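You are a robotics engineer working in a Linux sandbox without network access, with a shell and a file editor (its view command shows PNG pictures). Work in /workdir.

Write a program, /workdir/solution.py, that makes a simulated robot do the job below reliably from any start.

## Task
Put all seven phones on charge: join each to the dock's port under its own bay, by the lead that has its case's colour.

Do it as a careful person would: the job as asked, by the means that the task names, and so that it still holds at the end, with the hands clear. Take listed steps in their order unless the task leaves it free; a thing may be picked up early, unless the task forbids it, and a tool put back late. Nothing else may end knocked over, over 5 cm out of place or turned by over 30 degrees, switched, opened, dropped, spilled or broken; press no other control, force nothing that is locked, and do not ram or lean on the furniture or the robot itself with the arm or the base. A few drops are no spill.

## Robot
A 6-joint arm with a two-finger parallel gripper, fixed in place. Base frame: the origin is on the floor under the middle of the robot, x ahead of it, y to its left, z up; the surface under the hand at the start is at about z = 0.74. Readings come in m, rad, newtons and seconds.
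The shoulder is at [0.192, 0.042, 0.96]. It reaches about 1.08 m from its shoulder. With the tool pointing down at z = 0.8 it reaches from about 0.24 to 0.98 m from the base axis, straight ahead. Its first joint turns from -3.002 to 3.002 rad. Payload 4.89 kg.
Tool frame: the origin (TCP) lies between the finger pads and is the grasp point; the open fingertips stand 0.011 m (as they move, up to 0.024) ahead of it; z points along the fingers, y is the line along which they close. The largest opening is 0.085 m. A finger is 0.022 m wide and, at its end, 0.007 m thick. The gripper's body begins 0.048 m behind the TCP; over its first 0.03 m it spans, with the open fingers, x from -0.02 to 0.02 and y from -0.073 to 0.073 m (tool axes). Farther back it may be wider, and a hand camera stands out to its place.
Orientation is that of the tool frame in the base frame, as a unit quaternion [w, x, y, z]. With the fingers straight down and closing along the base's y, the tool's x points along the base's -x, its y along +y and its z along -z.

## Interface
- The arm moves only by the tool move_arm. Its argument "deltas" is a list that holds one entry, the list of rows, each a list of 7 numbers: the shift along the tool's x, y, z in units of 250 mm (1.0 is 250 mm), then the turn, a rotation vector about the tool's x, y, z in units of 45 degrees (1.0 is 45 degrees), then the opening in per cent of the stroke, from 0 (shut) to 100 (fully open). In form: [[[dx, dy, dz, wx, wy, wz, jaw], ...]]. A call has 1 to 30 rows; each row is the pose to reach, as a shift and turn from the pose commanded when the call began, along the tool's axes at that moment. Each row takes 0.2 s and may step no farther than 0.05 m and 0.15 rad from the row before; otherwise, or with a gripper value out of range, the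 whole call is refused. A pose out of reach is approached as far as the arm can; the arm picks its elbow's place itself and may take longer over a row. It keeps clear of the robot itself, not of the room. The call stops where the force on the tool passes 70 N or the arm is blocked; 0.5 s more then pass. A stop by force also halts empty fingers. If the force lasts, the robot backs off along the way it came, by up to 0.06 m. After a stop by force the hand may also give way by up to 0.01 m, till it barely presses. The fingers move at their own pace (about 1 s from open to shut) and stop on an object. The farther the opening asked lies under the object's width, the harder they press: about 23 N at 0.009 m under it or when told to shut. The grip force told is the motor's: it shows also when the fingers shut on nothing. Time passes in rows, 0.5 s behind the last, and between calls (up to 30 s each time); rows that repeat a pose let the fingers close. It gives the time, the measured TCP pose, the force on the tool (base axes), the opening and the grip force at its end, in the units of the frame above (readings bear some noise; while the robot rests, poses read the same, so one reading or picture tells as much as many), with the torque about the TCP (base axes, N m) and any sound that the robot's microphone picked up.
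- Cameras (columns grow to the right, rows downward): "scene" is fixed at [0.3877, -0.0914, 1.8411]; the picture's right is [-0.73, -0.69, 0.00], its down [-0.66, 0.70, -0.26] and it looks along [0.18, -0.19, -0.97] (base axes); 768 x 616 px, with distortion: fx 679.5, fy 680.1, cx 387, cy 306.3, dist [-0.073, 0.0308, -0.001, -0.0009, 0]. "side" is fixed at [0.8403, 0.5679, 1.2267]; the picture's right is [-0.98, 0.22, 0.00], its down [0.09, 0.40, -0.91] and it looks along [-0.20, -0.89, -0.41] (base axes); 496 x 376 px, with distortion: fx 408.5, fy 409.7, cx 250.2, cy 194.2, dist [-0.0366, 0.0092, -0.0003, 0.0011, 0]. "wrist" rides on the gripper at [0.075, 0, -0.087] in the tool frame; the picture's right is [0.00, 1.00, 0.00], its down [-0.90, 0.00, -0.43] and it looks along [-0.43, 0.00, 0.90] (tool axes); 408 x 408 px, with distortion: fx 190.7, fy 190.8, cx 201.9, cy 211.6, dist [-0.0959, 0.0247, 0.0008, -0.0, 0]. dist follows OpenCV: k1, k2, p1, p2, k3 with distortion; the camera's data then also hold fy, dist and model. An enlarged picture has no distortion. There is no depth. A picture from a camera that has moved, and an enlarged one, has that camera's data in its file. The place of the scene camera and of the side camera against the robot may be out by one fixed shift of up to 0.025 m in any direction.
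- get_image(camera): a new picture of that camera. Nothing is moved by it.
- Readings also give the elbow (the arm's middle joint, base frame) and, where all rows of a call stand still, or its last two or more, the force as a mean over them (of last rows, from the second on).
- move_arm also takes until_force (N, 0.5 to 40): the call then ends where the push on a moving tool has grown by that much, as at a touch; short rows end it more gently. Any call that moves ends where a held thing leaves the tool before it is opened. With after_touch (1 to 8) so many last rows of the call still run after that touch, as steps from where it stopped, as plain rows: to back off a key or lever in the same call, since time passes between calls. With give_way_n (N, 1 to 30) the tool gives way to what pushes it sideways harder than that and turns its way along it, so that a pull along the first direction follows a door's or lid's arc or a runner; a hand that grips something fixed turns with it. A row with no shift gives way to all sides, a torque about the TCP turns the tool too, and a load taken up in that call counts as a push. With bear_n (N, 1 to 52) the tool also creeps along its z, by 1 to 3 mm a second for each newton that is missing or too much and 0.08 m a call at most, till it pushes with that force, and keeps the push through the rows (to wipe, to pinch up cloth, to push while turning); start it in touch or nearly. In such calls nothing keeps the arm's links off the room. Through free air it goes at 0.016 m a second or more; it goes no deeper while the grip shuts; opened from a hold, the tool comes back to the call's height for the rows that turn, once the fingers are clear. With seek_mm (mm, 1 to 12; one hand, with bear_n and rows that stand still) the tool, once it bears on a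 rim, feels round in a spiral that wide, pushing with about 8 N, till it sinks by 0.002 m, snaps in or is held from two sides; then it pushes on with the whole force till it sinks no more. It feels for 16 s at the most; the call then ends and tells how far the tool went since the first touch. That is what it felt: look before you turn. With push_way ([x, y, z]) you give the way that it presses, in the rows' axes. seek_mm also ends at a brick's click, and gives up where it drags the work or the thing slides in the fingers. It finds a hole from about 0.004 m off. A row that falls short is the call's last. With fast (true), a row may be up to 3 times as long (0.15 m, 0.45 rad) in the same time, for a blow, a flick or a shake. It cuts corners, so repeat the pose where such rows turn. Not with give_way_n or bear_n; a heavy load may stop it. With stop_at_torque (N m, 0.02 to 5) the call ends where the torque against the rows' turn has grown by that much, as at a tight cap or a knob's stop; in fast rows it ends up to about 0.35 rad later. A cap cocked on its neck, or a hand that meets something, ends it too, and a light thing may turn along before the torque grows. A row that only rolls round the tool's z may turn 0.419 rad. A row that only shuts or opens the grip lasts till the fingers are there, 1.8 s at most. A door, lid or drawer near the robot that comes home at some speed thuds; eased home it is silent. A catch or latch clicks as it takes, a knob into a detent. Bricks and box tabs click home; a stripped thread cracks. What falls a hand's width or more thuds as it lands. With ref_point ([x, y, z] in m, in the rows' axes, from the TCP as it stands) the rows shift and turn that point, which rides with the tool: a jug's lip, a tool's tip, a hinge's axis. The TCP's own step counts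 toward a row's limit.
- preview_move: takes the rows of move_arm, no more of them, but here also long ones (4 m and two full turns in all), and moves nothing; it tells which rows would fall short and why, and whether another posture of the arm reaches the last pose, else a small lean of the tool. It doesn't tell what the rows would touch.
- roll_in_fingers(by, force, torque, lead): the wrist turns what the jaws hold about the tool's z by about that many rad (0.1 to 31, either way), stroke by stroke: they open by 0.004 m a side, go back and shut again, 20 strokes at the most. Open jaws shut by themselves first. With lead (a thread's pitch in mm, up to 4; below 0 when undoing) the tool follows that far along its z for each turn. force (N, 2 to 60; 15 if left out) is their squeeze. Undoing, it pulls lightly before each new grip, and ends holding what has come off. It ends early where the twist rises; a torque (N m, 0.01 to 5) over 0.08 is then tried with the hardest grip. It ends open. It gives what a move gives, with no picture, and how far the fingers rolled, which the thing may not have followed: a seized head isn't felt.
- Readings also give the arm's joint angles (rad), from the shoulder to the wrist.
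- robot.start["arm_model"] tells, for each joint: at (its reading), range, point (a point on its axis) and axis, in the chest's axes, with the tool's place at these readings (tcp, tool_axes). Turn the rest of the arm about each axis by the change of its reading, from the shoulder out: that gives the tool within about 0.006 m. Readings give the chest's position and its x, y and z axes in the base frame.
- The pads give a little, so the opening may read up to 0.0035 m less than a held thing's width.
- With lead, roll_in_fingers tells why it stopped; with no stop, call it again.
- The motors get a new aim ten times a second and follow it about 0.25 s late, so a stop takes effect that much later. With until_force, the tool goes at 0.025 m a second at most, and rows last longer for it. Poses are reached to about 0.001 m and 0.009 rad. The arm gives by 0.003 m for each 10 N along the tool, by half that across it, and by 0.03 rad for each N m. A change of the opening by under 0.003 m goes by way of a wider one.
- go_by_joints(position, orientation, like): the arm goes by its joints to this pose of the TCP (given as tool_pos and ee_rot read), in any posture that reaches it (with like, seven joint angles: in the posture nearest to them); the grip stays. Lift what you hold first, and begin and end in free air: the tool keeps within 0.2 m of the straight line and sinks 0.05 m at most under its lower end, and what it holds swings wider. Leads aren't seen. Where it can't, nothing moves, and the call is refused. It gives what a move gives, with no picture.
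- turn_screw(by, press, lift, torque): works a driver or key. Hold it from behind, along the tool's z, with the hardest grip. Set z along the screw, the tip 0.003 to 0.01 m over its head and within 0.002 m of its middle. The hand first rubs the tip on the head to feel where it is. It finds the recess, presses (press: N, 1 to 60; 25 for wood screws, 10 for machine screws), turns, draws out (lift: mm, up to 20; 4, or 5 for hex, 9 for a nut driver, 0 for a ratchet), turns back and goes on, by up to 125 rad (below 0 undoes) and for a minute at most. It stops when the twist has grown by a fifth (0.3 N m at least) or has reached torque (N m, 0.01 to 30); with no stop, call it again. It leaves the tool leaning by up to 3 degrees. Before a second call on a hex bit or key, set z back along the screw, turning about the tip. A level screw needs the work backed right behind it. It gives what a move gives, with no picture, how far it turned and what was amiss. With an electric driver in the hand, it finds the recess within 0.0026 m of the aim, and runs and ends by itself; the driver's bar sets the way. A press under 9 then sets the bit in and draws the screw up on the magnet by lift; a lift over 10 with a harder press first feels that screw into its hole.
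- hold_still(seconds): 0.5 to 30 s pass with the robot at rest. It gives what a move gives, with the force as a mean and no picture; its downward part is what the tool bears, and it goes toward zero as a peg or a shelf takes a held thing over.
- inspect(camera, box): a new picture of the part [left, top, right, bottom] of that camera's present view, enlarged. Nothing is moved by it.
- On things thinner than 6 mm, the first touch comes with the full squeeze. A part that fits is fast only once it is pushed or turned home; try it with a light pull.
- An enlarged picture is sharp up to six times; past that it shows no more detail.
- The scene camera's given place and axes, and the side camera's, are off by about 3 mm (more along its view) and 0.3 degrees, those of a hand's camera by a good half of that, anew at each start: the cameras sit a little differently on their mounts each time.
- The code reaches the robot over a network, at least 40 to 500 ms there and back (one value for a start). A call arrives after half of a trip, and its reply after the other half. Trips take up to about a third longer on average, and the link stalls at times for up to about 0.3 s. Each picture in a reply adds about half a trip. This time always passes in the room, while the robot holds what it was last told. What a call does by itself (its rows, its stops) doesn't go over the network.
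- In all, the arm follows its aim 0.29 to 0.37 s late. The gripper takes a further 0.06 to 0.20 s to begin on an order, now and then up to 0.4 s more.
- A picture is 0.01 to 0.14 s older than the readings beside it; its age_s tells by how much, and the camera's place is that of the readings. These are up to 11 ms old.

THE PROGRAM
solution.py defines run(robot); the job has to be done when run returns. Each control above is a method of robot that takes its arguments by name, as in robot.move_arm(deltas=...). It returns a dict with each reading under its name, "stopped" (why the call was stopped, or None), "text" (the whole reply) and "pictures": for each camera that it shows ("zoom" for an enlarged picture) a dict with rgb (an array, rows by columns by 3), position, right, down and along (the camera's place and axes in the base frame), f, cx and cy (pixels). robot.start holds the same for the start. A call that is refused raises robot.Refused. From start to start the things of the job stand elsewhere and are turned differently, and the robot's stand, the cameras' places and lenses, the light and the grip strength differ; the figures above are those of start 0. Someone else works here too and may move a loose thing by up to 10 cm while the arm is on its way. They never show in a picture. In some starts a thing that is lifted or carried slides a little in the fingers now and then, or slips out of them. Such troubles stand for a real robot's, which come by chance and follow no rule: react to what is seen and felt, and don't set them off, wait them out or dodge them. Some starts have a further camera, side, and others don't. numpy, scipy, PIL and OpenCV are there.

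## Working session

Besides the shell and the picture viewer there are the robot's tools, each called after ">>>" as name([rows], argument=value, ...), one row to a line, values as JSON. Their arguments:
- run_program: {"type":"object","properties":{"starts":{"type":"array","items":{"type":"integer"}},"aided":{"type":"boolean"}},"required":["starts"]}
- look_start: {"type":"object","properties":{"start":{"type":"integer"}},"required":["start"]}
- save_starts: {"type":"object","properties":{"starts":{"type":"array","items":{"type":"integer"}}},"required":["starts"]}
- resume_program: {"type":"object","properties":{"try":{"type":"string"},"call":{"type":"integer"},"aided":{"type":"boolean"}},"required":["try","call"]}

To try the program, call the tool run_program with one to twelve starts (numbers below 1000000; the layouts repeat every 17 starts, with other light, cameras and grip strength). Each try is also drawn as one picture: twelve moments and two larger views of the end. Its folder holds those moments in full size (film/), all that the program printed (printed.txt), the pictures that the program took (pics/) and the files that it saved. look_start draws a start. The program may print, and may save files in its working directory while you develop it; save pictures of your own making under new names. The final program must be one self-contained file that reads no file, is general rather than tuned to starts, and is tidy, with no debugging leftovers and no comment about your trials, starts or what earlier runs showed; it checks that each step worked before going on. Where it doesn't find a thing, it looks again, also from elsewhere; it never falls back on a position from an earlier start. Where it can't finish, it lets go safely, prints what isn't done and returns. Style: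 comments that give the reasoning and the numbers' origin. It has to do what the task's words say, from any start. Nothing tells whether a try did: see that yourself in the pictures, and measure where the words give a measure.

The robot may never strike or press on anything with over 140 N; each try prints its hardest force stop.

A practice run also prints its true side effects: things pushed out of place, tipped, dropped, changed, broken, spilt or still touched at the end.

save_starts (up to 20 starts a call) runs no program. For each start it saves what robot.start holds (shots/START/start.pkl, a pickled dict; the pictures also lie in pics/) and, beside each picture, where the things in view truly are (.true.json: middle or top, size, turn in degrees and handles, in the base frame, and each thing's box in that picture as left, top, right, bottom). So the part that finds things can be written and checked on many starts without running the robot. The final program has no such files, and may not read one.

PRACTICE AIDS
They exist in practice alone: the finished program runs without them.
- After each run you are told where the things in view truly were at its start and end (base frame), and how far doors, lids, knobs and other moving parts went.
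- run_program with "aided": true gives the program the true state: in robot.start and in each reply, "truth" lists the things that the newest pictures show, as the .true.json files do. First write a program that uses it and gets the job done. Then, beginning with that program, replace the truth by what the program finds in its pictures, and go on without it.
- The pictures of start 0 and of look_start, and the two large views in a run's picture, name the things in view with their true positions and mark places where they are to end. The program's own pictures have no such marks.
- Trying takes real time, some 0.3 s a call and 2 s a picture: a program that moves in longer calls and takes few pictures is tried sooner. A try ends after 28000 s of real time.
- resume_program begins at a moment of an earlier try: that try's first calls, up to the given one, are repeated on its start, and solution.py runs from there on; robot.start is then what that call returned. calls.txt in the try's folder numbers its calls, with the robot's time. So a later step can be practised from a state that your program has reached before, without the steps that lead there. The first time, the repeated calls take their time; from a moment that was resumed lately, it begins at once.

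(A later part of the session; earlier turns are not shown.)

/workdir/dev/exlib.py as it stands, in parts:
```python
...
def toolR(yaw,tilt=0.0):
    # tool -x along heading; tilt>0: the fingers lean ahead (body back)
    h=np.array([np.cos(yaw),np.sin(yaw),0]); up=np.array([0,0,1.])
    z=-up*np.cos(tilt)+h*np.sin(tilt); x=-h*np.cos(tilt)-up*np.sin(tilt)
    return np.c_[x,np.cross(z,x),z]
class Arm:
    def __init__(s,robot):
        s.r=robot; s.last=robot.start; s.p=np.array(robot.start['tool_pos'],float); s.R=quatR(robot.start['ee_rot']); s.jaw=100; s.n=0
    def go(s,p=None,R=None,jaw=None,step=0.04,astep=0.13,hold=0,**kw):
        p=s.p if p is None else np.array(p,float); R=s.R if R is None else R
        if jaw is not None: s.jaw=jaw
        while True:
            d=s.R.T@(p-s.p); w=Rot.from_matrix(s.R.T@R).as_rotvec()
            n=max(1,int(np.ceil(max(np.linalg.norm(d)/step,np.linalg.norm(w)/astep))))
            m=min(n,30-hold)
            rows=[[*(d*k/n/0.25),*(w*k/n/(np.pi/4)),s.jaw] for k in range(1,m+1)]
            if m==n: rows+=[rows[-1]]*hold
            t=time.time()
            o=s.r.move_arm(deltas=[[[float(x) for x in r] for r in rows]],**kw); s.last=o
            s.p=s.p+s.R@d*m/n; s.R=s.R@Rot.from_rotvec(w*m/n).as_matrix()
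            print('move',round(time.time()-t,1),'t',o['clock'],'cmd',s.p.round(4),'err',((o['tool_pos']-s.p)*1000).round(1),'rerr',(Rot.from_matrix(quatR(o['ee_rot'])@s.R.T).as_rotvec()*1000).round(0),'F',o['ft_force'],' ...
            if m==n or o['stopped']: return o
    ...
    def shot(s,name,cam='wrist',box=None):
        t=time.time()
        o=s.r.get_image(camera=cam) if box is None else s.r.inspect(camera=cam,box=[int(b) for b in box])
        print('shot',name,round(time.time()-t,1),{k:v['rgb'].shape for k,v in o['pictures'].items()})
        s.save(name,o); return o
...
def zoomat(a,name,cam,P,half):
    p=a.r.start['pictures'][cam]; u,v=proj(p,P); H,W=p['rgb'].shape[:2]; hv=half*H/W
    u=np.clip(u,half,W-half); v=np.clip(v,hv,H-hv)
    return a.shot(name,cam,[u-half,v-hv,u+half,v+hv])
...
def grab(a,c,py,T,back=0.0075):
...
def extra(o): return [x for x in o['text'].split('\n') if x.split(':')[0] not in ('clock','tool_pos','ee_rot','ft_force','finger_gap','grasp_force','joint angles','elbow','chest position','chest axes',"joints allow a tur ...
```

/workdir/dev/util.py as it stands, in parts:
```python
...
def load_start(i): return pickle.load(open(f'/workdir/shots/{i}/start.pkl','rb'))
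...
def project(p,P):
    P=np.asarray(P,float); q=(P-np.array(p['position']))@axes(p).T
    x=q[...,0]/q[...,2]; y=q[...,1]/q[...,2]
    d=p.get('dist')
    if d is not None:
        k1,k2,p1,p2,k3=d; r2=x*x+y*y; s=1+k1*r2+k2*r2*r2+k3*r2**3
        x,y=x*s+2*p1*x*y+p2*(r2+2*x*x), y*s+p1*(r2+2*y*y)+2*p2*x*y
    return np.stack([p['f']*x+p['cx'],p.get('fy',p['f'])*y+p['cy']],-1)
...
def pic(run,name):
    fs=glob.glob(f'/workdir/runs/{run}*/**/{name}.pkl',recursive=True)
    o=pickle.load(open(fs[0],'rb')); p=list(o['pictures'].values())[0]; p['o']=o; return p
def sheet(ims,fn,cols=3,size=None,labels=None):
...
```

>>> run_program(starts=[0])

```text
start 0: the program ran to its end; ended at 36 s after 27 calls; force stops 0; side effects: none; picture: runs/006_start0/film.png
truly, at the start (base frame, m): green charging lead middle [0.671, -0.1, 0.742]; green wide plug middle [0.675, -0.203, 0.744], turned -166.0 degrees; green small plug middle [0.717, -0.192, 0.743], turned -166.0 degrees; orange charging lead middle [0.709, 0.063, 0.743]; orange wide plug middle [0.736, -0.037, 0.744], turned -152.0 degrees; orange small plug middle [0.776, -0.017, 0.743], turned -152.0 degrees; purple charging lead middle [0.73, -0.04, 0.742]; purple wide plug middle [0.79, -0.125, 0.744], turned -132.0 degrees; purple small plug middle [0.82, -0.092, 0.743], turned -132.0 degrees; white charging lead middle [0.467, -0.225, 0.743]; white wide plug middle [0.498, -0.324, 0.744], turned -150.0 degrees; white small plug middle [0.536, -0.302, 0.743], turned -150.0 degrees; red charging lead middle [0.502, -0.169, 0.743]; red wide plug middle [0.587, -0.228, 0.744], turned -113.0 degrees; red small plug middle [0.604, -0.188, 0.743], turned -113.0 degrees; blue charging lead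 middle [0.331, -0.397, 0.744]
truly, at the end (base frame, m): green charging lead middle [0.671, -0.1, 0.742]; green wide plug middle [0.675, -0.203, 0.744], turned -166.0 degrees; green small plug middle [0.717, -0.192, 0.743], turned -166.0 degrees; orange charging lead middle [0.709, 0.063, 0.743]; orange wide plug middle [0.736, -0.037, 0.744], turned -152.0 degrees; orange small plug middle [0.776, -0.017, 0.743], turned -152.0 degrees; purple charging lead middle [0.73, -0.04, 0.742]; purple wide plug middle [0.79, -0.125, 0.744], turned -132.0 degrees; purple small plug middle [0.82, -0.092, 0.743], turned -132.0 degrees; white charging lead middle [0.444, -0.26, 0.743]; white wide plug middle [0.499, -0.328, 0.744], turned -123.0 degrees; white small plug middle [0.528, -0.333, 0.744], turned -128.0 degrees; red charging lead middle [0.509, -0.261, 0.743]; red wide plug middle [0.582, -0.372, 0.744], turned -137.0 degrees; red small plug middle [0.608, -0.189, 0.743], turned -75.0 degrees; blue charging lead middle [0.331, -0.397, 0.744]
02369392]
move 2.5 t 13.1 cmd [ 0.5768 -0.2237  0.8056] err [ 0.1 -1.4  0.1] rerr [-1. -2. -2.] F [0.0, -0.9, -0.2] gap 0.0159 grip 22.3 stop None []
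move 3.5 t 15.4 cmd [ 0.5423 -0.3588  0.8054] err [ 0.  -1.6  0. ] rerr [-0. -4.  3.] F [0.8, -0.7, -0.2] gap 0.0159 grip 22.6 stop None []
move 1.8 t 16.6 cmd [ 0.555  -0.3716  0.7854] err [ 1.  -0.8 -0.3] rerr [-0. -4.  3.] F [0.5, -0.8, 0.0] gap 0.0159 grip 23.3 stop None []
move 1.8 t 17.9 cmd [ 0.5607 -0.3772  0.7854] err [ 0.8 -0.8 -0.9] rerr [-0. -4.  3.] F [0.2, 0.3, 0.0] gap 0.0159 grip 22.9 stop None []
shot c0 2.1 {'zoom': (408, 408, 3)}
shot c0s 1.6 {'zoom': (375, 496, 3)}
move 1.5 t 20.4 cmd [ 0.5621 -0.3786  0.7854] err [ 0.5 -0.6 -1.1] rerr [ 1. -2.  1.] F [-1.7, 0.8, 0.0] gap 0.0159 grip 22.7 stop None []
0 pos [-1.2 -0.  -1.1] Fn -1.8 ['mean force: [-1.19, 1.0, -0.25]', 'moment: [0.06, 0.04, -0.03]']
move 1.3 t 21.9 cmd [ 0.5635 -0.3801  0.7854] err [-0.8  0.9 -1.1] rerr [1. 0. 1.] F [-2.8, 3.1, -0.3] gap 0.0159 grip 22.7 stop None []
1 pos [-1.2  0.  -1.1] Fn -4.2 ['mean force: [-2.58, 2.5, 0.13]', 'moment: [0.04, 0.07, 0.04]']
move 1.5 t 23.5 cmd [ 0.5649 -0.3815  0.7854] err [-1.9  2.1 -1.3] rerr [6. 5. 1.] F [-7.2, 7.4, 0.6] gap 0.0159 grip 22.6 stop None []
2 pos [-0.8  0.1 -1.3] Fn -10.3 ['mean force: [-6.6, 6.87, 0.93]', 'moment: [0.12, 0.12, -0.05]']
shot c12 1.5 {'zoom': (408, 408, 3)}
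move 1.6 t 25.5 cmd [ 0.5663 -0.3829  0.7854] err [-3.1  3.3 -1.4] rerr [12.  9. -1.] F [-11.1, 11.0, 1.3] gap 0.0159 grip 22.7 stop None []
3 pos [-0.5  0.1 -1.4] Fn -15.6 ['mean force: [-10.59, 10.55, 0.78]', 'moment: [0.24, 0.19, -0.09]']
move 1.3 t 27.1 cmd [ 0.5677 -0.3843  0.7854] err [-4.3  4.7 -1.7] rerr [15. 12. -1.] F [-14.8, 14.4, 1.4] gap 0.0159 grip 22.2 stop None []
4 pos [-0.4  0.3 -1.7] Fn -20.6 ['mean force: [-14.25, 13.93, 2.11]', 'moment: [0.28, 0.27, -0.1]']
shot c14 1.3 {'zoom': (408, 408, 3)}
shot c2 1.1 {'zoom': (408, 408, 3)}
shot c2s 1.2 {'zoom': (375, 496, 3)}
move 2.3 t 31.7 cmd [ 0.5677 -0.3843  0.7854] err [-4.6  5.  -1.7] rerr [15. 12. -1.] F [-0.1, -0.7, 0.5] gap 0.0313 grip 0.0 stop None []
shot c3 1.5 {'zoom': (408, 408, 3)}
move 1.0 t 33.5 cmd [ 0.5607 -0.3772  0.8454] err [ 0.4  1.4 -0.1] rerr [ 2. -0. -1.] F [-0.4, 0.1, 0.7] gap 0.0313 grip 0.0 stop None []
shot c4 1.2 {'wrist': (408, 408, 3)}
shot c4s 1.9 {'scene': (616, 768, 3)}
move 0.9 t 36.2 cmd [ 0.5607 -0.3772  0.9954] err [-2.1  1.2  0.3] rerr [ 2. -0. -1.] F [0.4, -0.2, 0.8] gap 0.0313 grip 0.1 stop None []
```

```bash
cd /workdir; python3 -c "
import sys; sys.path.insert(0,'dev')
from util import *
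N='c0 c0s c12 c2 c2s c3 c4'.split()
sheet([pic('006',n)['rgb'] for n in N]+[pic('006','c4s')['rgb'][150:550,200:690]],'s',3,labels=N+['scene'])
"
```

```text
(no output)
```

View /workdir/v/s.png

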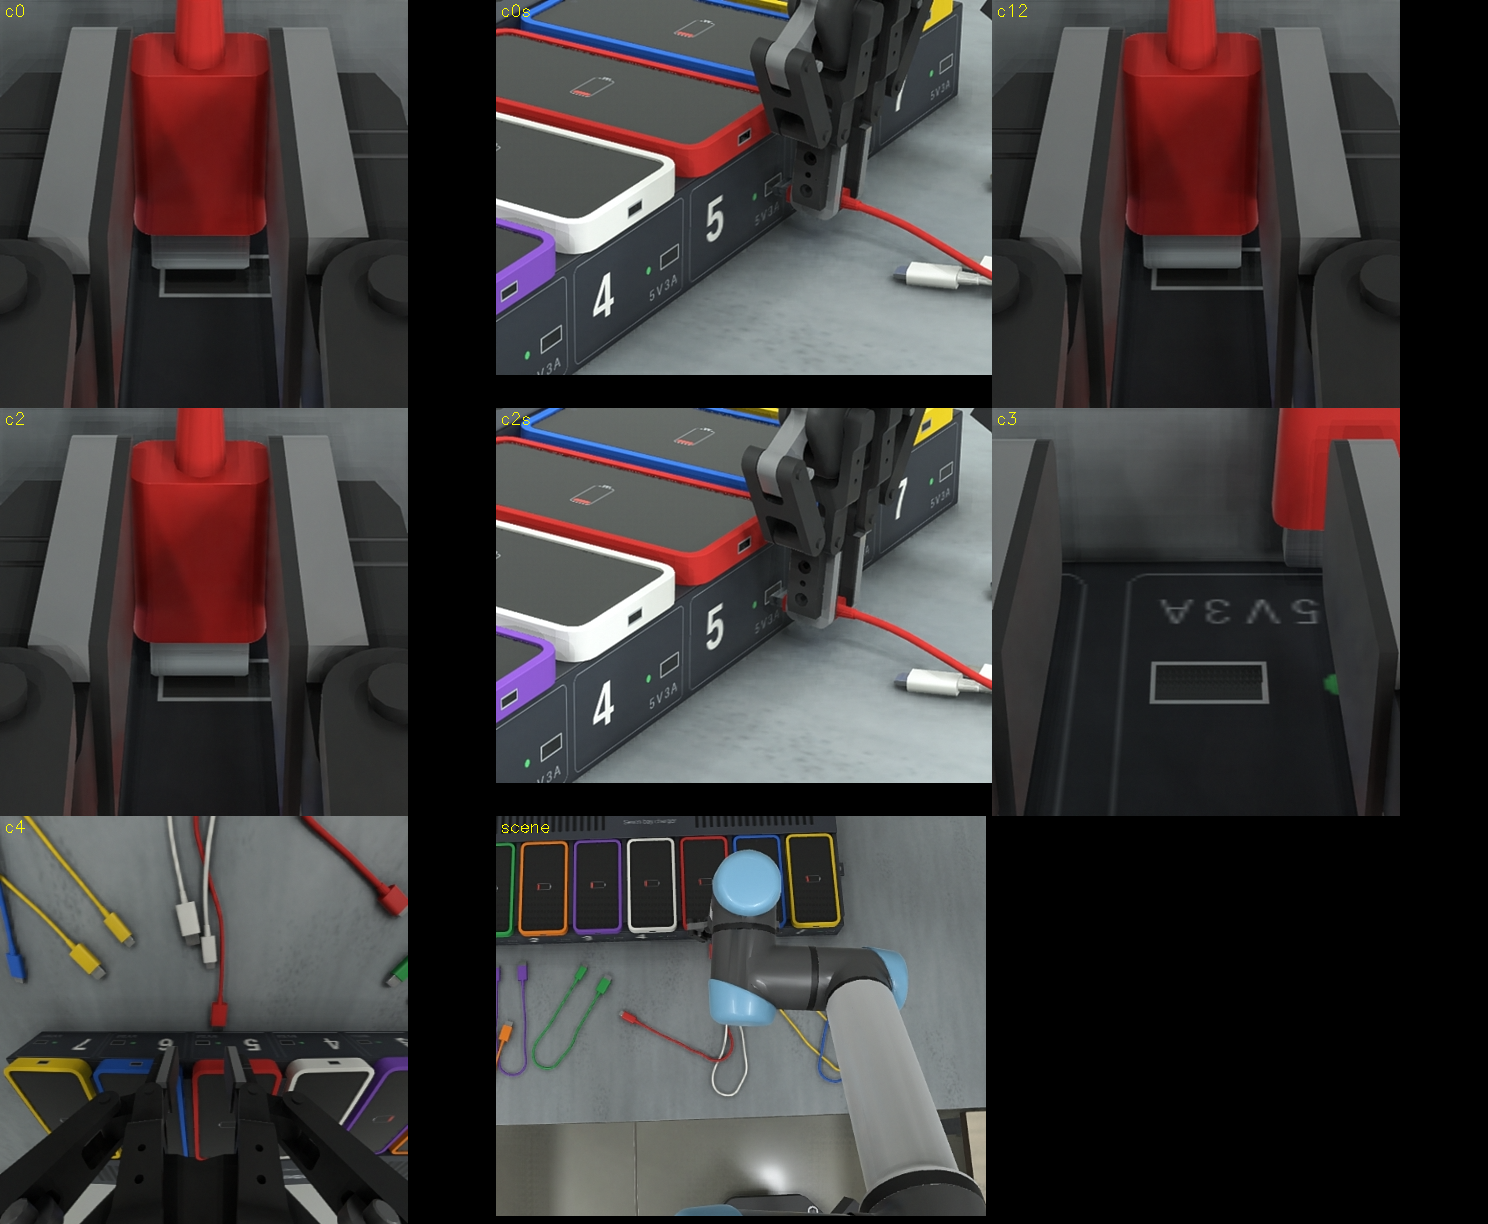

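```bash
cd /workdir; sed -i "s/            print('move'/            if VERB: print('move'/" dev/exlib.py; echo "VERB=False" >> dev/exlib.py; cat dev/exlib.py > solution.py; cat >> solution.py <<'EOF'
def run(robot):
    a=Arm(robot)
    yaw=-np.pi/4; n=np.array([np.cos(yaw),np.sin(yaw),0]); l=np.array([-n[1],n[0],0])
    up=np.array([0,0,1.])
    port4=np.array([0.6462,-0.3359,0.7645]); port=port4-0.0876*l
    a.go(port4-0.1*n+0.12*up,toolR(yaw,0),jaw=30)
    c=np.array([0.587,-0.228,0.744])
    h,R,p=grab(a,c,-23,5,back=0.009)
    rel=R.T@(c+0.0165*h-p); rel[1]=0; print('rel',rel)
    a.go(a.p+0.04*up,step=0.015)
    R=toolR(yaw,np.radians(5)); tgt=port-R@rel
    a.go(tgt-0.03*n+0.02*up,R,step=0.025)
    def rep(o):
        d=np.array(o['tool_pos'])-tgt; F=np.array(o['ft_force'])
        return f"pos {np.round(np.array([d@n,d@l,d[2]])*1000,1)} F {np.round([F@n,F@l,F[2]],1)} {o['stopped'] and o['stopped'][:17]} {[x for x in extra(o) if not x.startswith(('stopped','moment'))]}"
    for i,(dl,dz) in enumerate([(0,0),(0,0),(0.7,0),(1.2,0),(1.7,0),(-.7,0),(-1.2,0),(-1.7,0),(0,.7),(0,1.2),(0,1.7),(0,-.7),(0,-1.2),(0,-1.7)]):
        t=tgt+dl*1e-3*l+dz*1e-3*up
        a.go(t-0.012*n,step=0.004)
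        o=a.go(t-0.004*n,step=0.002,until_force=5); print((dl,dz),'before',rep(o))
        if i==0: a.shot('d0',box=[168,225,236,293])
        p0=a.p.copy()
        o=a.go(t+0.004*n,step=0.001,until_force=3); print('      after',rep(o))
        if o['stopped']: a.p=p0+n*((np.array(o['tool_pos'])-p0)@n)
        if i==0: a.shot('d1',box=[168,225,236,293])
    t=tgt
    a.go(t-0.012*n,step=0.004)
    o=a.go(t-0.004*n,step=0.002,until_force=5)
    for k in range(12):
        o=a.go(a.p+0.0015*n,hold=2); print(k,rep(o))
        if np.dot(o['ft_force'],n)<-22: break
    a.shot('d2',box=[168,225,236,293])
    zoomat(a,'d2s','side',port,42)
    a.go(jaw=36,hold=4)
    a.shot('d3',box=[168,225,236,293])
    a.go(a.p-0.01*n+0.06*up)
    a.shot('d4'); zoomat(a,'d4s','side',port,42)
    a.go(a.p+0.15*up)
EOF
```

```text
(no output)
```

>>> run_program(starts=[0])

```text
start 0: the program ran to its end; ended at 128 s after 74 calls; force stops 0; side effects: none; picture: runs/007_start0/film.png
truly, at the start (base frame, m): green charging lead middle [0.671, -0.1, 0.742]; green wide plug middle [0.675, -0.203, 0.744], turned -166.0 degrees; green small plug middle [0.717, -0.192, 0.743], turned -166.0 degrees; orange charging lead middle [0.709, 0.063, 0.743]; orange wide plug middle [0.736, -0.037, 0.744], turned -152.0 degrees; orange small plug middle [0.776, -0.017, 0.743], turned -152.0 degrees; purple charging lead middle [0.73, -0.04, 0.742]; purple wide plug middle [0.79, -0.125, 0.744], turned -132.0 degrees; purple small plug middle [0.82, -0.092, 0.743], turned -132.0 degrees; white charging lead middle [0.467, -0.225, 0.743]; white wide plug middle [0.498, -0.324, 0.744], turned -150.0 degrees; white small plug middle [0.536, -0.302, 0.743], turned -150.0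 degrees; red charging lead middle [0.502, -0.169, 0.743]; red wide plug middle [0.587, -0.228, 0.744], turned -113.0 degrees; red small plug middle [0.604, -0.188, 0.743], turned -113.0 degrees; blue charging lead middle [0.331, -0.397, 0.744]
truly, at the end (base frame, m): green charging lead middle [0.671, -0.1, 0.742]; green wide plug middle [0.675, -0.203, 0.744], turned -166.0 degrees; green small plug middle [0.717, -0.192, 0.743], turned -166.0 degrees; orange charging lead middle [0.709, 0.063, 0.743]; orange wide plug middle [0.736, -0.037, 0.744], turned -152.0 degrees; orange small plug middle [0.776, -0.017, 0.743], turned -152.0 degrees; purple charging lead middle [0.73, -0.04, 0.742]; purple wide plug middle [0.79, -0.125, 0.744], turned -132.0 degrees; purple small plug middle [0.82, -0.092, 0.743], turned -132.0 degrees; white charging lead middle [0.442, -0.264, 0.743]; white wide plug middle [0.491, -0.338, 0.744], turned -127.0 degrees; white small plug middle [0.516, -0.343, 0.744], turned -138.0 degrees; red charging lead middle [0.511, -0.273, 0.748]; red wide plug middle [0.578, -0.391, 0.765], turned -135.0 degrees; red small plug middle [0.609, -0.189, 0.743], turned -68.0 degrees; blue charging lead middle [0.331, -0.397, 0.744]
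 pos [-1.2  1.4 -0.4] F [-0.  -1.1  0.9] stopped in row 6: []
(-0.7, 0) before pos [-3.6 -0.9  0.5] F [ 0.3 -0.  -0.8] None []
      after pos [-0.2 -0.4 -0.5] F [ 0.4  0.4 -0.2] stopped in row 7: []
(-1.2, 0) before pos [-3.4 -0.6 -0.5] F [ 0.6 -0.7  0. ] None []
      after pos [-0.7 -0.9 -0.4] F [-0.7  0.3  0. ] stopped in row 6: []
(-1.7, 0) before pos [-4.2 -1.4 -0.2] F [0.2 0.5 0.2] None []
      after pos [-1.2 -1.6 -0.4] F [-1.3  0.8 -0.6] stopped in row 6: []
(0, 0.7) before pos [-4.  -0.   0.3] F [ 0.2 -0.1  0. ] None []
      after pos [ 0.7 -0.1 -0.4] F [ 0.5 -0.1  0. ] stopped in row 7: []
(0, 1.2) before pos [-5.2 -0.5  1.3] F [-0.8 -0.4 -0.1] None []
      after pos [ 0.7 -0.   0.5] F [ 1.  -0.  -1.4] stopped in row 8: []
(0, 1.7) before pos [-4.4 -0.1  2.1] F [ 0.1 -0.2 -1.4] None []
      after pos [ 1.1 -0.3  1.6] F [ 1.1 -0.5 -0.2] stopped in row 7: []
(0, -0.7) before pos [-5.5 -0.4 -1.3] F [-0.2  0.2  0.2] None []
      after pos [-1.  -0.3 -1.1] F [-0.1 -0.4 -0.1] stopped in row 8: []
(0, -1.2) before pos [-3.8 -0.1 -0.8] F [-0.4 -0.3 -0.4] None []
      after pos [-0.8 -0.4 -1.1] F [-0.7  0.1  0. ] stopped in row 5: []
(0, -1.7) before pos [-4.3 -1.1 -1.6] F [-0.5  1.1 -0.4] None []
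      after pos [-1.  -0.  -1.8] F [-0.6  0.4 -1. ] stopped in row 6: []
0 pos [-3.1  0.1  1.2] F [-0.1  0.1 -0.6] None ['mean force: [0.01, 0.17, -0.11]']
1 pos [-1.2 -0.   1. ] F [-0.3  0.6  1.3] None ['mean force: [-0.32, 0.09, 1.09]']
2 pos [-0.2  0.1  0.8] F [-1.9 -0.2  2.1] None ['mean force: [-1.37, 1.47, 2.3]']
3 pos [ 1.1 -0.   1.2] F [-2.8  1.   1.7] None ['mean force: [-2.37, 2.59, 1.24]']
4 pos [ 1.6 -0.1  1.3] F [-4.8  0.1  1.7] None ['mean force: [-3.73, 3.8, 1.52]']
5 pos [ 2.7 -0.1  1.2] F [-9.1 -0.3  1.9] None ['mean force: [-5.24, 5.23, 2.44]']
6 pos [ 3.5 -0.2  1.3] F [-10.9  -1.1   6.1] None ['mean force: [-7.27, 7.3, 4.81]']
7 pos [ 3.9 -0.2  1.3] F [-11.7   0.3   5.2] None ['mean force: [-8.36, 8.01, 5.61]']
8 pos [6.2 0.1 1. ] F [-9.  -1.1  4.6] None ['mean force: [-6.35, 6.74, 4.44]']
9 pos [7.8 0.1 1. ] F [-10.7  -1.5   4. ] None ['mean force: [-8.35, 5.94, 4.5]', 'heard: snap']
10 pos [ 8.  -0.1  1.1] F [-12.6  -1.1   4.2] None ['mean force: [-9.16, 8.23, 3.26]']
11 pos [ 8.1 -0.1  1.2] F [-18.5   0.2   4.4] None ['mean force: [-13.15, 12.6, 4.25]']
shot d2 1.3 {'zoom': (408, 408, 3)}
shot d2s 1.8 {'zoom': (375, 496, 3)}
shot d3 1.2 {'zoom': (408, 408, 3)}
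shot d4 1.5 {'wrist': (408, 408, 3)}
shot d4s 1.0 {'zoom': (375, 496, 3)}
```

```bash
cd /workdir; head -16 runs/007_start0/printed.txt; python3 -c "
import sys; sys.path.insert(0,'dev')
from util import *
N='d0 d1 d2 d2s d3 d4 d4s'.split()
sheet([pic('007',n)['rgb'] for n in N],'s',4,labels=N)
"
```

```text
rel [-0.02559723  0.          0.02422312]
(0, 0) before pos [-3.6  0.1 -0.1] F [0.  0.3 0. ] None []
shot d0 1.9 {'zoom': (408, 408, 3)}
      after pos [ 0.8 -0.  -0.8] F [ 1.1 -0.4 -0.2] stopped in row 7: []
shot d1 1.3 {'zoom': (408, 408, 3)}
(0, 0) before pos [-4.5 -0.8 -0.6] F [-0.5  0.1 -0.9] None []
      after pos [-0.2 -0.5 -0.7] F [0.  0.8 0.6] stopped in row 7: []
(0.7, 0) before pos [-3.9  0.9 -0.5] F [ 0.2 -0.4 -0.7] None []
      after pos [ 0.7  0.8 -0.5] F [ 0.3  0.6 -0.2] stopped in row 7: []
(1.2, 0) before pos [-4.8  0.8  0.4] F [ 0.1 -0.1 -0.6] None []
      after pos [-1.2  1.3 -0.6] F [ 0.2 -0.5  0.2] stopped in row 6: []
(1.7, 0) before pos [-4.6  1.7 -0.6] F [-0.1 -0.3 -0.5] None []
      after pos [-1.2  1.4 -0.4] F [-0.  -1.1  0.9] stopped in row 6: []
(-0.7, 0) before pos [-3.6 -0.9  0.5] F [ 0.3 -0.  -0.8] None []
      after pos [-0.2 -0.4 -0.5] F [ 0.4  0.4 -0.2] stopped in row 7: []
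(-1.2, 0) before pos [-3.4 -0.6 -0.5] F [ 0.6 -0.7  0. ] None []
```

View /workdir/v/s.png

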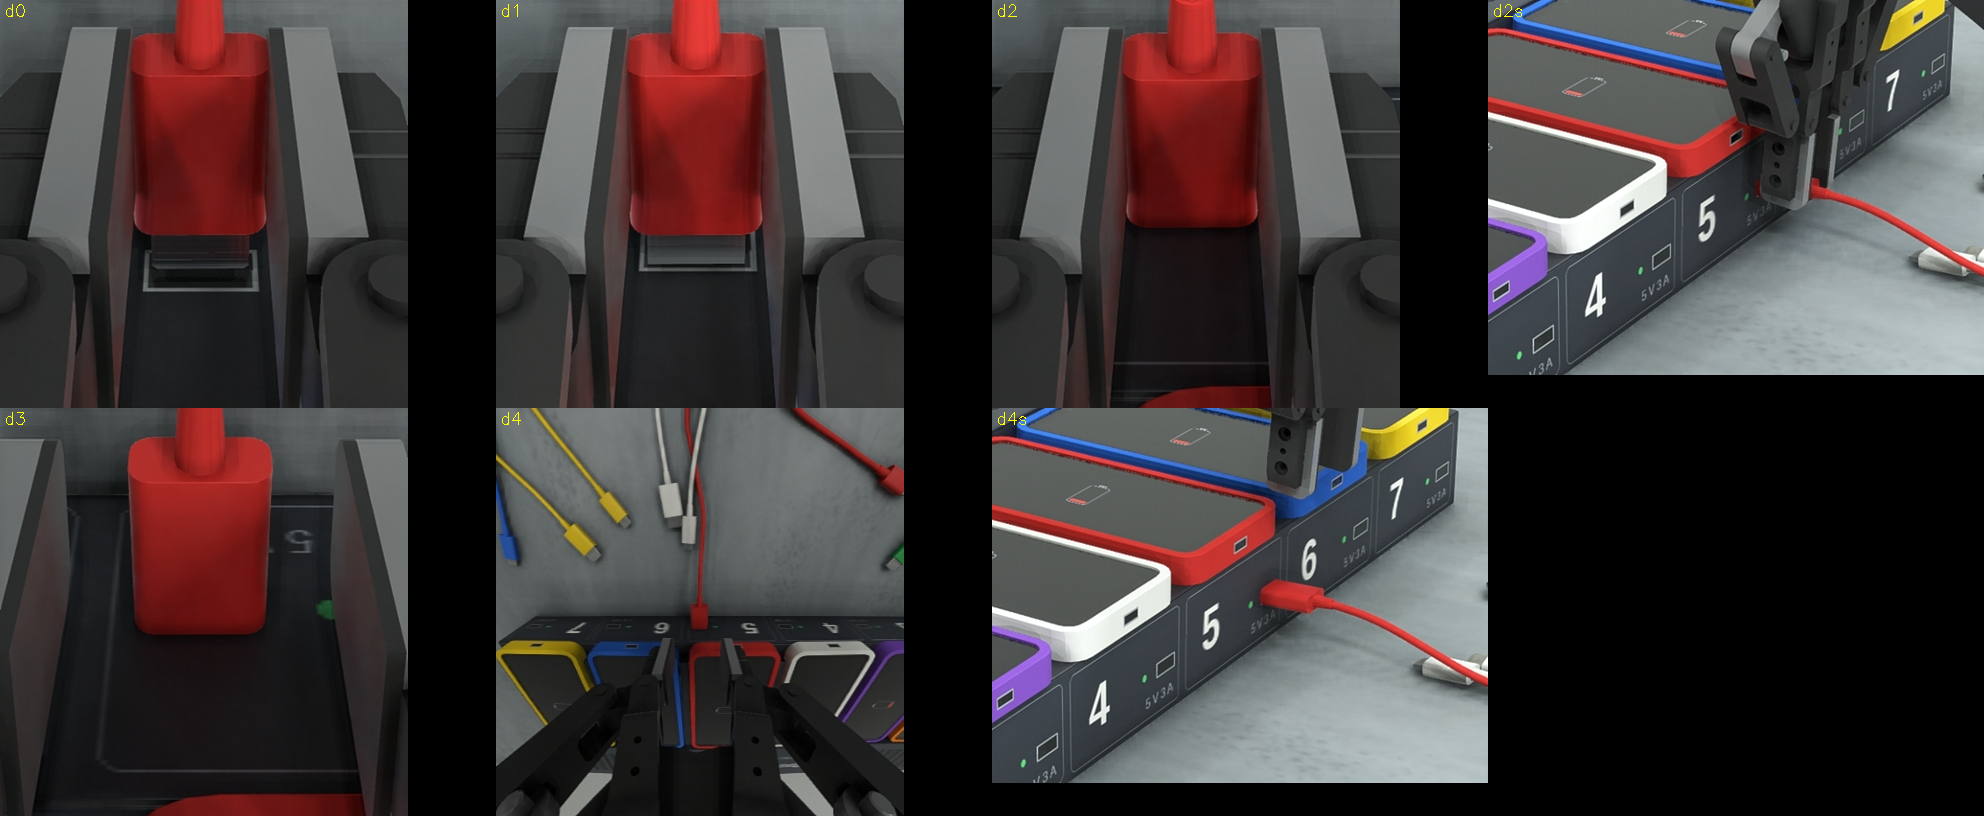

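```bash
cd /workdir; python3 -c "
import sys; sys.path.insert(0,'dev')
from util import *
n=np.array([.7071,-.7071,0]); l=np.array([.7071,.7071,0])
O=0.6935*n+0.2498*l
ims=[]
for p in [load_start(0)['pictures']['scene'],pic('003','a0')]:
    u,v=np.meshgrid(np.arange(1500),np.arange(640))
    W=O-l*((u-750)*5e-4)[...,None]+n*((560-v)*5e-4)[...,None]+[0,0,0.807]
    m=project(p,W).astype('f4'); ims.append(cv2.remap(p['rgb'],m[...,0],m[...,1],cv2.INTER_CUBIC))
sheet(ims,'s',1)
"
```

```text
(no output)
```

View /workdir/v/s.png

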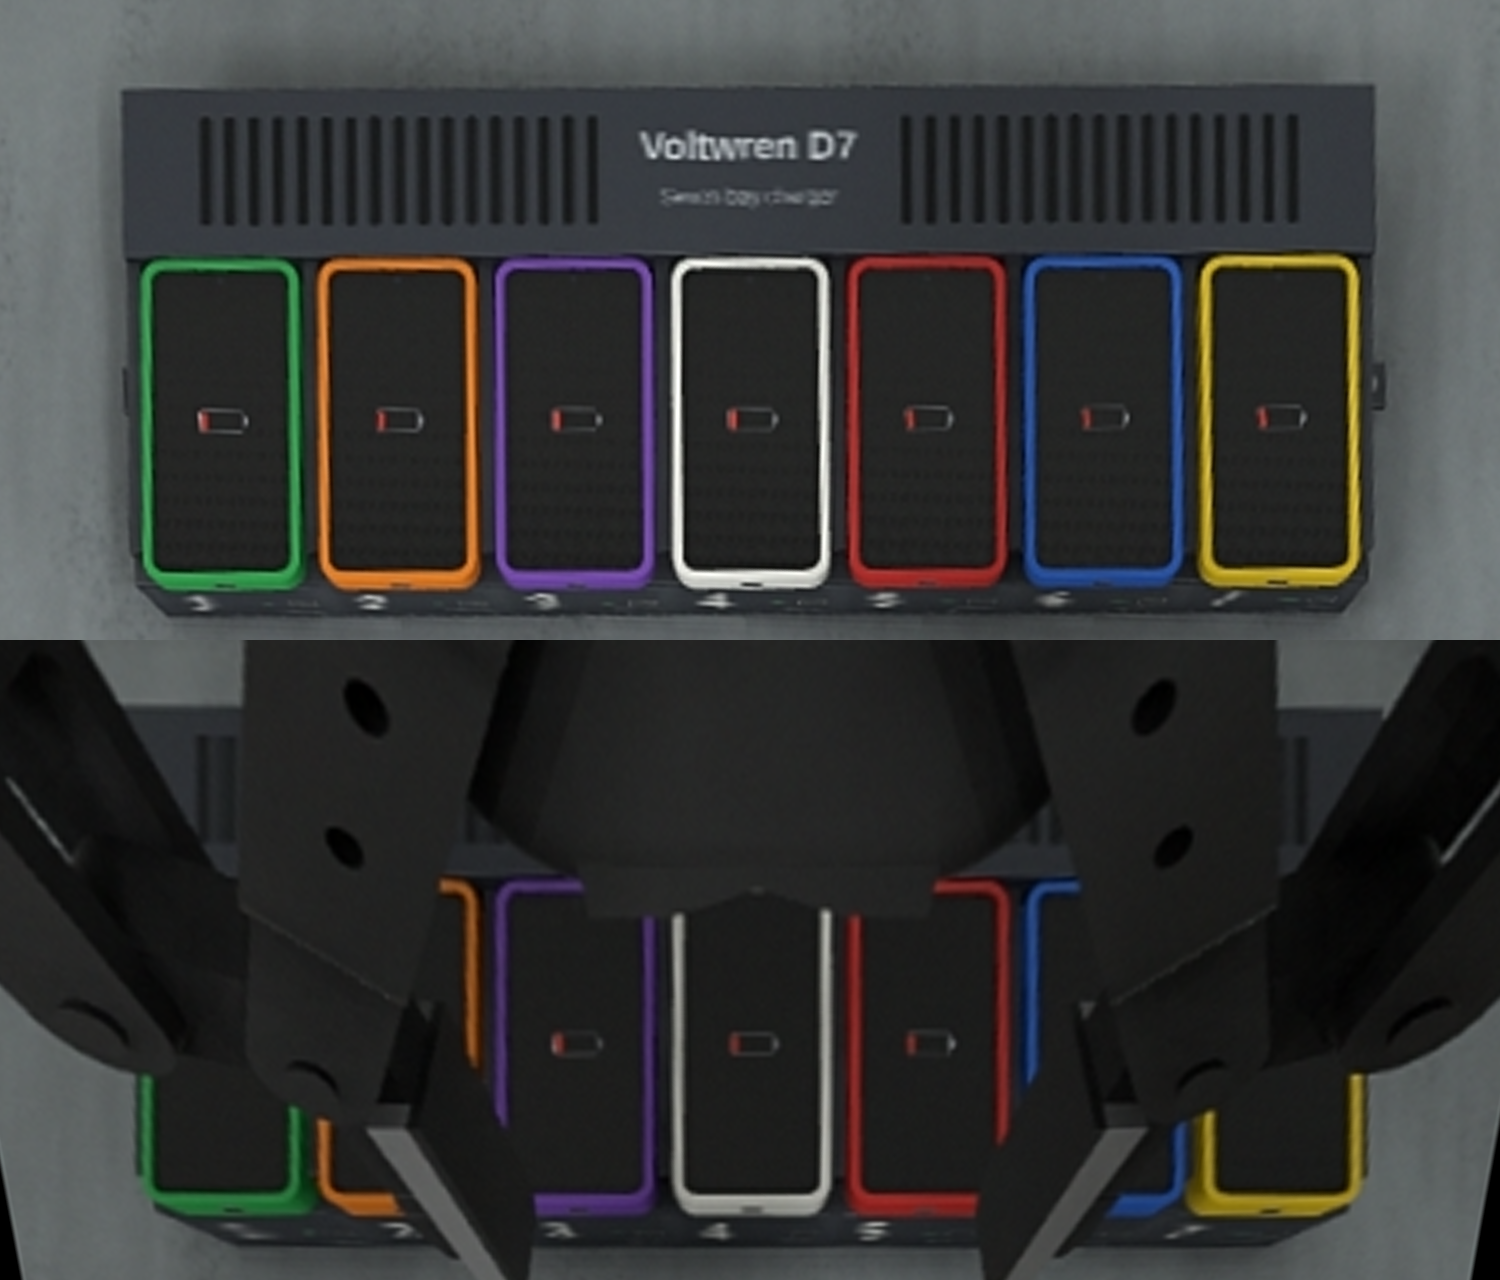

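>>> save_starts(starts=[17,18,19,20,21,22,23,24,25,26,27,28,29,30,31,32,33,34,35,36])

```text
shots/17: start.pkl, pics/000_scene.true.json, pics/000_wrist.true.json, pics/000_side.true.json
shots/18: start.pkl, pics/000_scene.true.json, pics/000_wrist.true.json, pics/000_side.true.json
shots/19: start.pkl, pics/000_scene.true.json, pics/000_wrist.true.json, pics/000_side.true.json
shots/20: start.pkl, pics/000_scene.true.json, pics/000_wrist.true.json, pics/000_side.true.json
shots/21: start.pkl, pics/000_scene.true.json, pics/000_wrist.true.json, pics/000_side.true.json
shots/22: start.pkl, pics/000_scene.true.json, pics/000_wrist.true.json, pics/000_side.true.json
shots/23: start.pkl, pics/000_scene.true.json, pics/000_wrist.true.json, pics/000_side.true.json
shots/24: start.pkl, pics/000_scene.true.json, pics/000_wrist.true.json, pics/000_side.true.json
shots/25: start.pkl, pics/000_scene.true.json, pics/000_wrist.true.json, pics/000_side.true.json
shots/26: start.pkl, pics/000_scene.true.json, pics/000_wrist.true.json, pics/000_side.true.json
shots/27: start.pkl, pics/000_scene.true.json, pics/000_wrist.true.json, pics/000_side.true.json
shots/28: start.pkl, pics/000_scene.true.json, pics/000_wrist.true.json, pics/000_side.true.json
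shots/29: start.pkl, pics/000_scene.true.json, pics/000_wrist.true.json, pics/000_side.true.json
shots/30: start.pkl, pics/000_scene.true.json, pics/000_wrist.true.json, pics/000_side.true.json
shots/31: start.pkl, pics/000_scene.true.json, pics/000_wrist.true.json, pics/000_side.true.json
shots/32: start.pkl, pics/000_scene.true.json, pics/000_wrist.true.json, pics/000_side.true.json
shots/33: start.pkl, pics/000_scene.true.json, pics/000_wrist.true.json, pics/000_side.true.json
shots/34: start.pkl, pics/000_scene.true.json, pics/000_wrist.true.json, pics/000_side.true.json
shots/35: start.pkl, pics/000_scene.true.json, pics/000_wrist.true.json, pics/000_side.true.json
shots/36: start.pkl, pics/000_scene.true.json, pics/000_wrist.true.json, pics/000_side.true.json
```

```bash
cd /workdir; mkdir -p src; cat > src/a_base.py <<'EOF'
"""Put seven phones on charge: wide plug into the dock's port, small plug into the phone."""
import cv2
import numpy as np
from scipy import ndimage
from scipy.optimize import least_squares, minimize
from scipy.spatial.transform import Rotation

UP = np.array([0.0, 0.0, 1.0])
TABLE_GUESS = 0.74      # given with the task; a touch measures it

# The dock, measured in enlarged pictures. Its frame has the origin on the table under the
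# middle of the front face, x into the dock and y to the left of someone who faces it.
BAYS = 7
BAY_PITCH = 0.088
DOCK_HALF, DOCK_DEPTH, DOCK_HEIGHT = 0.312, 0.24, 0.067     # height with the phones
PHONE_HALF, PHONE_LENGTH, PHONE_RIM = 0.0395, 0.160, 0.006
PORT_AT = np.array([0.0, -0.030, 0.025])        # from the middle of its bay
SOCKET_AT = np.array([-0.002, 0.0, 0.060])


def bay_middle(bay):
    return np.array([0.0, ((BAYS - 1) / 2 - bay) * BAY_PITCH, 0.0])


def heading(yaw):
    return np.array([np.cos(yaw), np.sin(yaw), 0.0])


def wrap(angle):
    return (angle + np.pi) % (2 * np.pi) - np.pi


def turn(vector):
    return Rotation.from_rotvec(vector).as_matrix()


def turn_between(a, b):
    """Rotation vector that takes the axes a to the axes b, in the frame they are given in."""
    return Rotation.from_matrix(b @ a.T).as_rotvec()


class Frame:
    """A place and three axes (the columns of R)."""

    def __init__(self, p, R):
        self.p, self.R = np.array(p, float), np.array(R, float)

    @classmethod
    def level(cls, p, yaw):
        return cls(p, turn(yaw * UP))

    @property
    def yaw(self):
        return np.arctan2(self.R[1, 0], self.R[0, 0])

    def out(self, points):
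        return np.asarray(points, float) @ self.R.T + self.p

    def into(self, points):
        return (np.asarray(points, float) - self.p) @ self.R

    def __mul__(self, other):
        return Frame(self.out(other.p), self.R @ other.R)

    def inverse(self):
        return Frame(-self.p @ self.R, self.R.T)


class View:
    """A picture with its camera. mount: shift and turn of the camera from its given place."""

    def __init__(self, picture, mount=np.zeros(6)):
        self.rgb = np.asarray(picture["rgb"], np.float32)
        axes = np.array([picture[k] for k in ("right", "down", "along")], float).T
        self.given = Frame(picture["position"], Rotation.from_matrix(axes).as_matrix())
        self.f = np.array([picture["f"], picture.get("fy", picture["f"])], float)
        self.centre = np.array([picture["cx"], picture["cy"]], float)
        self.dist = picture.get("dist")
        self.remount(mount)

    def remount(self, mount):
        self.camera = self.given * Frame(mount[:3], turn(mount[3:]))

    def project(self, points):
        q = self.camera.into(points)
        depth = np.maximum(q[..., 2], 1e-6)
        x, y = np.clip(q[..., 0] / depth, -3, 3), np.clip(q[..., 1] / depth, -3, 3)
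        if self.dist is not None:
            k1, k2, p1, p2, k3 = self.dist
            r2 = x * x + y * y
            s = 1 + r2 * (k1 + r2 * (k2 + r2 * k3))
            x, y = (x * s + 2 * p1 * x * y + p2 * (r2 + 2 * x * x),
                    y * s + 2 * p2 * x * y + p1 * (r2 + 2 * y * y))
        return np.stack([x, y], -1) * self.f + self.centre

    def sample(self, points, image=None):
        """Colours at a grid of points in the room, and which of the points are in view."""
        uv = self.project(points).astype(np.float32)
        rows, cols = self.rgb.shape[:2]
        seen = (uv >= 0).all(-1) & (uv[..., 0] <= cols - 1) & (uv[..., 1] <= rows - 1)
        return cv2.remap(self.rgb if image is None else image, uv[..., 0], uv[..., 1],
                         cv2.INTER_LINEAR, borderMode=cv2.BORDER_REPLICATE), seen


def span(low, high, step):
    return np.arange(low, high + step / 2, step)


def grid(xs, ys, z):
    """Points of a level grid; x runs along the rows' index and y along the columns'."""
    x, y = np.meshgrid(xs, ys, indexing="ij")
    return np.stack([x, y, np.full_like(x, z)], -1)


def blur(image, sigma):
    return cv2.GaussianBlur(image, (0, 0), sigma)


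# ---------------------------------------------------------------- finding the dock

def dock_pattern(step):
    """The dock from above: bright rims round dark screens, a dark back, the table around."""
    xs, ys = span(-0.03, DOCK_DEPTH + 0.03, step), span(-DOCK_HALF - 0.03, DOCK_HALF + 0.03, step)
    x, y = np.meshgrid(span(xs[0], xs[-1], step / 3), span(ys[0], ys[-1], step / 3), indexing="ij")
    pattern = np.where((x > -0.01) & (x < DOCK_DEPTH) & (abs(y) < DOCK_HALF), 0.2, 0.6)
    across = abs((y + BAY_PITCH / 2) % BAY_PITCH - BAY_PITCH / 2)
    inset = np.minimum(PHONE_HALF - across, PHONE_LENGTH / 2 - abs(x - SOCKET_AT[0] - PHONE_LENGTH / 2))
    inset[abs(y) > BAYS * BAY_PITCH / 2] = -1
    pattern[inset > 0] = 1.0
    pattern[inset > PHONE_RIM] = 0.0
    return blur(pattern.astype(np.float32), 3)[::3, ::3].copy(), np.array([xs[0], ys[0], 0.0])


def find_dock(view, table_heights, around=None, hidden_below=None):
    """Best match of the dock's top in a picture: (correlation, the dock's frame).

    The picture is laid out on the plane of the phones' tops for each turn of the dock.
    """
    value = np.log(view.rgb.max(-1) + 8)
    value = np.clip(value - np.median(value), -1.2, 0.5)
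    if hidden_below is not None:
        value[hidden_below:] = -0.6
    best = (-1.0, None)

    def search(best, step, middle, reach, yaws, heights):
        pattern, corner = dock_pattern(step)
        xs = span(corner[0] - reach, DOCK_DEPTH + 0.03 + reach, step)
        ys = span(corner[1] - reach, -corner[1] + reach, step)
        points = grid(xs, ys, DOCK_HEIGHT)
        for z in heights:
            for yaw in yaws:
                frame = Frame.level([middle[0], middle[1], z], yaw)
                top, seen = view.sample(frame.out(points), value)
                top[~seen] = -0.3
                match = cv2.matchTemplate(blur(top, 0.8), pattern, cv2.TM_CCOEFF_NORMED)
                i, j = np.unravel_index(match.argmax(), match.shape)
                origin = frame.out(np.array([xs[i], ys[j], 0.0]) - corner)
                # the ports face the robot's side of the table
                if match[i, j] > best[0] and origin @ heading(yaw) > 0:
                    best = (float(match[i, j]), Frame.level(origin, yaw))
        return best

    if around is None:
        # anywhere within the arm's reach
        best = search(best, 0.008, np.zeros(2), 1.0, np.radians(np.arange(-180, 180, 4)), table_heights[:1])
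    else:
        best = search(best, 0.006, around.p, 0.2, around.yaw + np.radians(span(-21, 21, 3)), table_heights[:1])
    if best[1] is None:
        return best
    rough = best[1]
    return search((-1.0, rough), 0.003, rough.p, 0.10 if len(table_heights) > 1 else 0.03,
                  rough.yaw + np.radians(span(-4, 4, 0.5)), table_heights)
EOF
cat > dev/t_dock.py <<'EOF'
import sys,time; sys.path[:0]=['/workdir/dev','/workdir/src']
from util import load_start
from a_base import *
for i in range(37):
    s=load_start(i); t=time.time()
    sc,d=find_dock(View(s['pictures']['scene']),[.74,.725,.755])
    print(i,i%17,round(sc,2),d.p.round(3),round(np.degrees(d.yaw),1),round(time.time()-t,1),list(s['pictures']),np.round(s['pictures']['scene']['position'],2),s['tool_pos'])
EOF
python3 dev/t_dock.py | sort -k2,2n
```

```text
0 0 0.87 [ 0.66 -0.31  0.74] -44.5 2.7 ['scene', 'wrist', 'side'] [ 0.39 -0.09  1.84] [0.3094, -0.3451, 1.0761]
17 0 0.89 [ 0.656 -0.305  0.755] -45.0 3.6 ['scene', 'wrist', 'side'] [ 0.49 -0.32  1.88] [0.3309, -0.3088, 1.0562]
34 0 0.78 [ 0.674 -0.316  0.74 ] -45.0 3.5 ['scene', 'wrist', 'side'] [-0.1  -0.75  1.41] [0.5582, -0.0511, 1.07]
1 1 0.89 [ 0.556 -0.356  0.74 ] -45.0 2.1 ['scene', 'wrist', 'side'] [ 0.38 -0.44  1.86] [0.5591, 0.0391, 1.0228]
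18 1 0.58 [ 0.522 -0.401  0.74 ] -44.5 4.0 ['scene', 'wrist', 'side'] [-0.39 -0.5   1.24] [0.1689, -0.4334, 1.0625]
35 1 0.48 [ 0.554 -0.352  0.755] -45.0 3.4 ['scene', 'wrist', 'side'] [-0.41 -0.5   1.19] [0.161, -0.4496, 1.0302]
19 2 0.51 [ 0.686 -0.361  0.755] -45.0 3.3 ['scene', 'wrist', 'side'] [-0.27 -0.68  1.2 ] [0.5365, -0.332, 1.0128]
2 2 0.5 [ 0.786 -0.34   0.725] -44.5 2.4 ['scene', 'wrist', 'side'] [-0.25 -0.73  1.18] [0.5606, -0.0068, 1.0783]
36 2 0.88 [ 0.719 -0.355  0.755] -45.0 2.8 ['scene', 'wrist', 'side'] [ 0.57 -0.44  1.89] [0.4946, -0.1756, 1.0196]
20 3 0.43 [0.185 0.1   0.725] -46.0 4.2 ['scene', 'wrist', 'side'] [-0.43 -0.55  1.07] [0.5343, -0.0203, 1.0989]
3 3 0.44 [ 0.606 -0.347  0.74 ] -44.5 2.4 ['scene', 'wrist', 'side'] [-0.36 -0.74  1.06] [0.4077, -0.4949, 1.0132]
21 4 0.37 [ 0.694 -0.367  0.74 ] -44.5 3.9 ['scene', 'wrist', 'side'] [-0.22 -0.88  1.11] [0.5038, -0.1741, 1.0919]
4 4 0.9 [ 0.67  -0.401  0.755] -45.0 2.7 ['scene', 'wrist', 'side'] [ 0.41 -0.35  1.88] [0.4014, -0.1634, 1.0927]
22 5 0.89 [ 0.609 -0.349  0.755] -45.0 4.2 ['scene', 'wrist', 'side'] [ 0.41 -0.38  1.85] [0.2411, -0.5827, 1.0141]
5 5 0.58 [ 0.562 -0.425  0.755] -45.0 2.2 ['scene', 'wrist', 'side'] [-0.25 -0.57  1.25] [0.1735, -0.4182, 1.1008]
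23 6 0.89 [ 0.72  -0.352  0.74 ] -45.5 3.8 ['scene', 'wrist', 'side'] [ 0.48 -0.2   2.21] [0.1729, -0.4034, 1.0517]
6 6 0.89 [ 0.715 -0.347  0.74 ] -45.0 2.7 ['scene', 'wrist', 'side'] [ 0.81 -0.07  1.82] [0.5844, -0.1256, 1.0701]
24 7 0.88 [ 0.739 -0.392  0.74 ] -45.5 4.1 ['scene', 'wrist', 'side'] [ 0.42 -0.57  2.16] [0.5168, -0.1929, 1.0524]
7 7 0.91 [ 0.728 -0.389  0.74 ] -44.5 2.5 ['scene', 'wrist', 'side'] [ 0.46 -0.38  1.83] [0.4544, -0.0931, 1.0827]
25 8 0.59 [ 0.76  -0.373  0.74 ] -45.0 3.9 ['scene', 'wrist', 'side'] [-0.15 -0.71  1.24] [0.5537, 0.0842, 1.0152]
8 8 0.9 [ 0.732 -0.392  0.74 ] -45.0 3.9 ['scene', 'wrist', 'side'] [ 0.59 -0.39  1.85] [0.3583, -0.4021, 1.0704]
26 9 0.82 [ 0.441 -0.59   0.755] -45.5 4.2 ['scene', 'wrist', 'side'] [ 0.42 -0.86  1.78] [0.3832, -0.4876, 1.0492]
9 9 0.9 [ 0.448 -0.609  0.755] -45.0 3.6 ['scene', 'wrist', 'side'] [ 0.11 -0.71  1.78] [0.5469, -0.1695, 1.0486]
10 10 0.9 [ 0.693 -0.348  0.755] -45.0 3.9 ['scene', 'wrist', 'side'] [ 0.52 -0.29  1.87] [0.2241, -0.4839, 1.0923]
27 10 0.7 [ 0.699 -0.362  0.74 ] -44.5 4.0 ['scene', 'wrist', 'side'] [-0.17 -0.62  1.38] [0.5515, -0.1, 1.0958]
11 11 0.9 [ 0.635 -0.343  0.74 ] -45.0 2.9 ['scene', 'wrist', 'side'] [ 0.48 -0.22  1.86] [0.2667, -0.4931, 1.0892]
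28 11 0.82 [ 0.625 -0.333  0.74 ] -45.0 3.4 ['scene', 'wrist', 'side'] [ 0.47 -0.65  1.8 ] [0.268, -0.5495, 1.0194]
12 12 0.8 [ 0.596 -0.466  0.755] -45.0 3.5 ['scene', 'wrist', 'side'] [-0.13 -0.84  1.39] [0.5787, -0.1685, 1.047]
29 12 0.44 [ 0.59  -0.459  0.755] -45.0 3.5 ['scene', 'wrist', 'side'] [-0.26 -0.83  1.1 ] [0.3557, -0.468, 1.0261]
13 13 0.67 [ 0.733 -0.402  0.755] -45.0 3.6 ['scene', 'wrist', 'side'] [-0.12 -0.67  1.27] [0.432, -0.1712, 1.057]
30 13 0.89 [ 0.732 -0.394  0.755] -45.0 3.3 ['scene', 'wrist', 'side'] [ 0.54 -0.38  1.84] [0.4885, -0.3564, 1.0148]
14 14 0.65 [ 0.696 -0.333  0.74 ] -44.5 4.3 ['scene', 'wrist', 'side'] [-0.15 -0.63  1.26] [0.5449, 0.1302, 1.0437]
31 14 0.71 [ 0.709 -0.338  0.74 ] -45.0 4.2 ['scene', 'wrist', 'side'] [-0.02 -0.65  1.45] [0.3948, -0.3595, 1.0953]
15 15 0.88 [ 0.708 -0.415  0.755] -45.0 3.0 ['scene', 'wrist', 'side'] [ 0.55 -0.57  1.84] [0.3107, -0.3048, 1.0894]
32 15 0.89 [ 0.696 -0.422  0.74 ] -45.5 3.9 ['scene', 'wrist', 'side'] [ 0.51 -0.22  1.85] [0.4354, -0.1806, 1.0409]
16 16 0.56 [ 0.529 -0.437  0.74 ] -45.0 3.8 ['scene', 'wrist', 'side'] [-0.35 -0.53  1.14] [0.4323, -0.4569, 1.0923]
33 16 0.71 [ 0.581 -0.391  0.755] -45.0 4.4 ['scene', 'wrist', 'side'] [-0.24 -0.59  1.36] [0.4488, -0.2081, 1.1091]
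```

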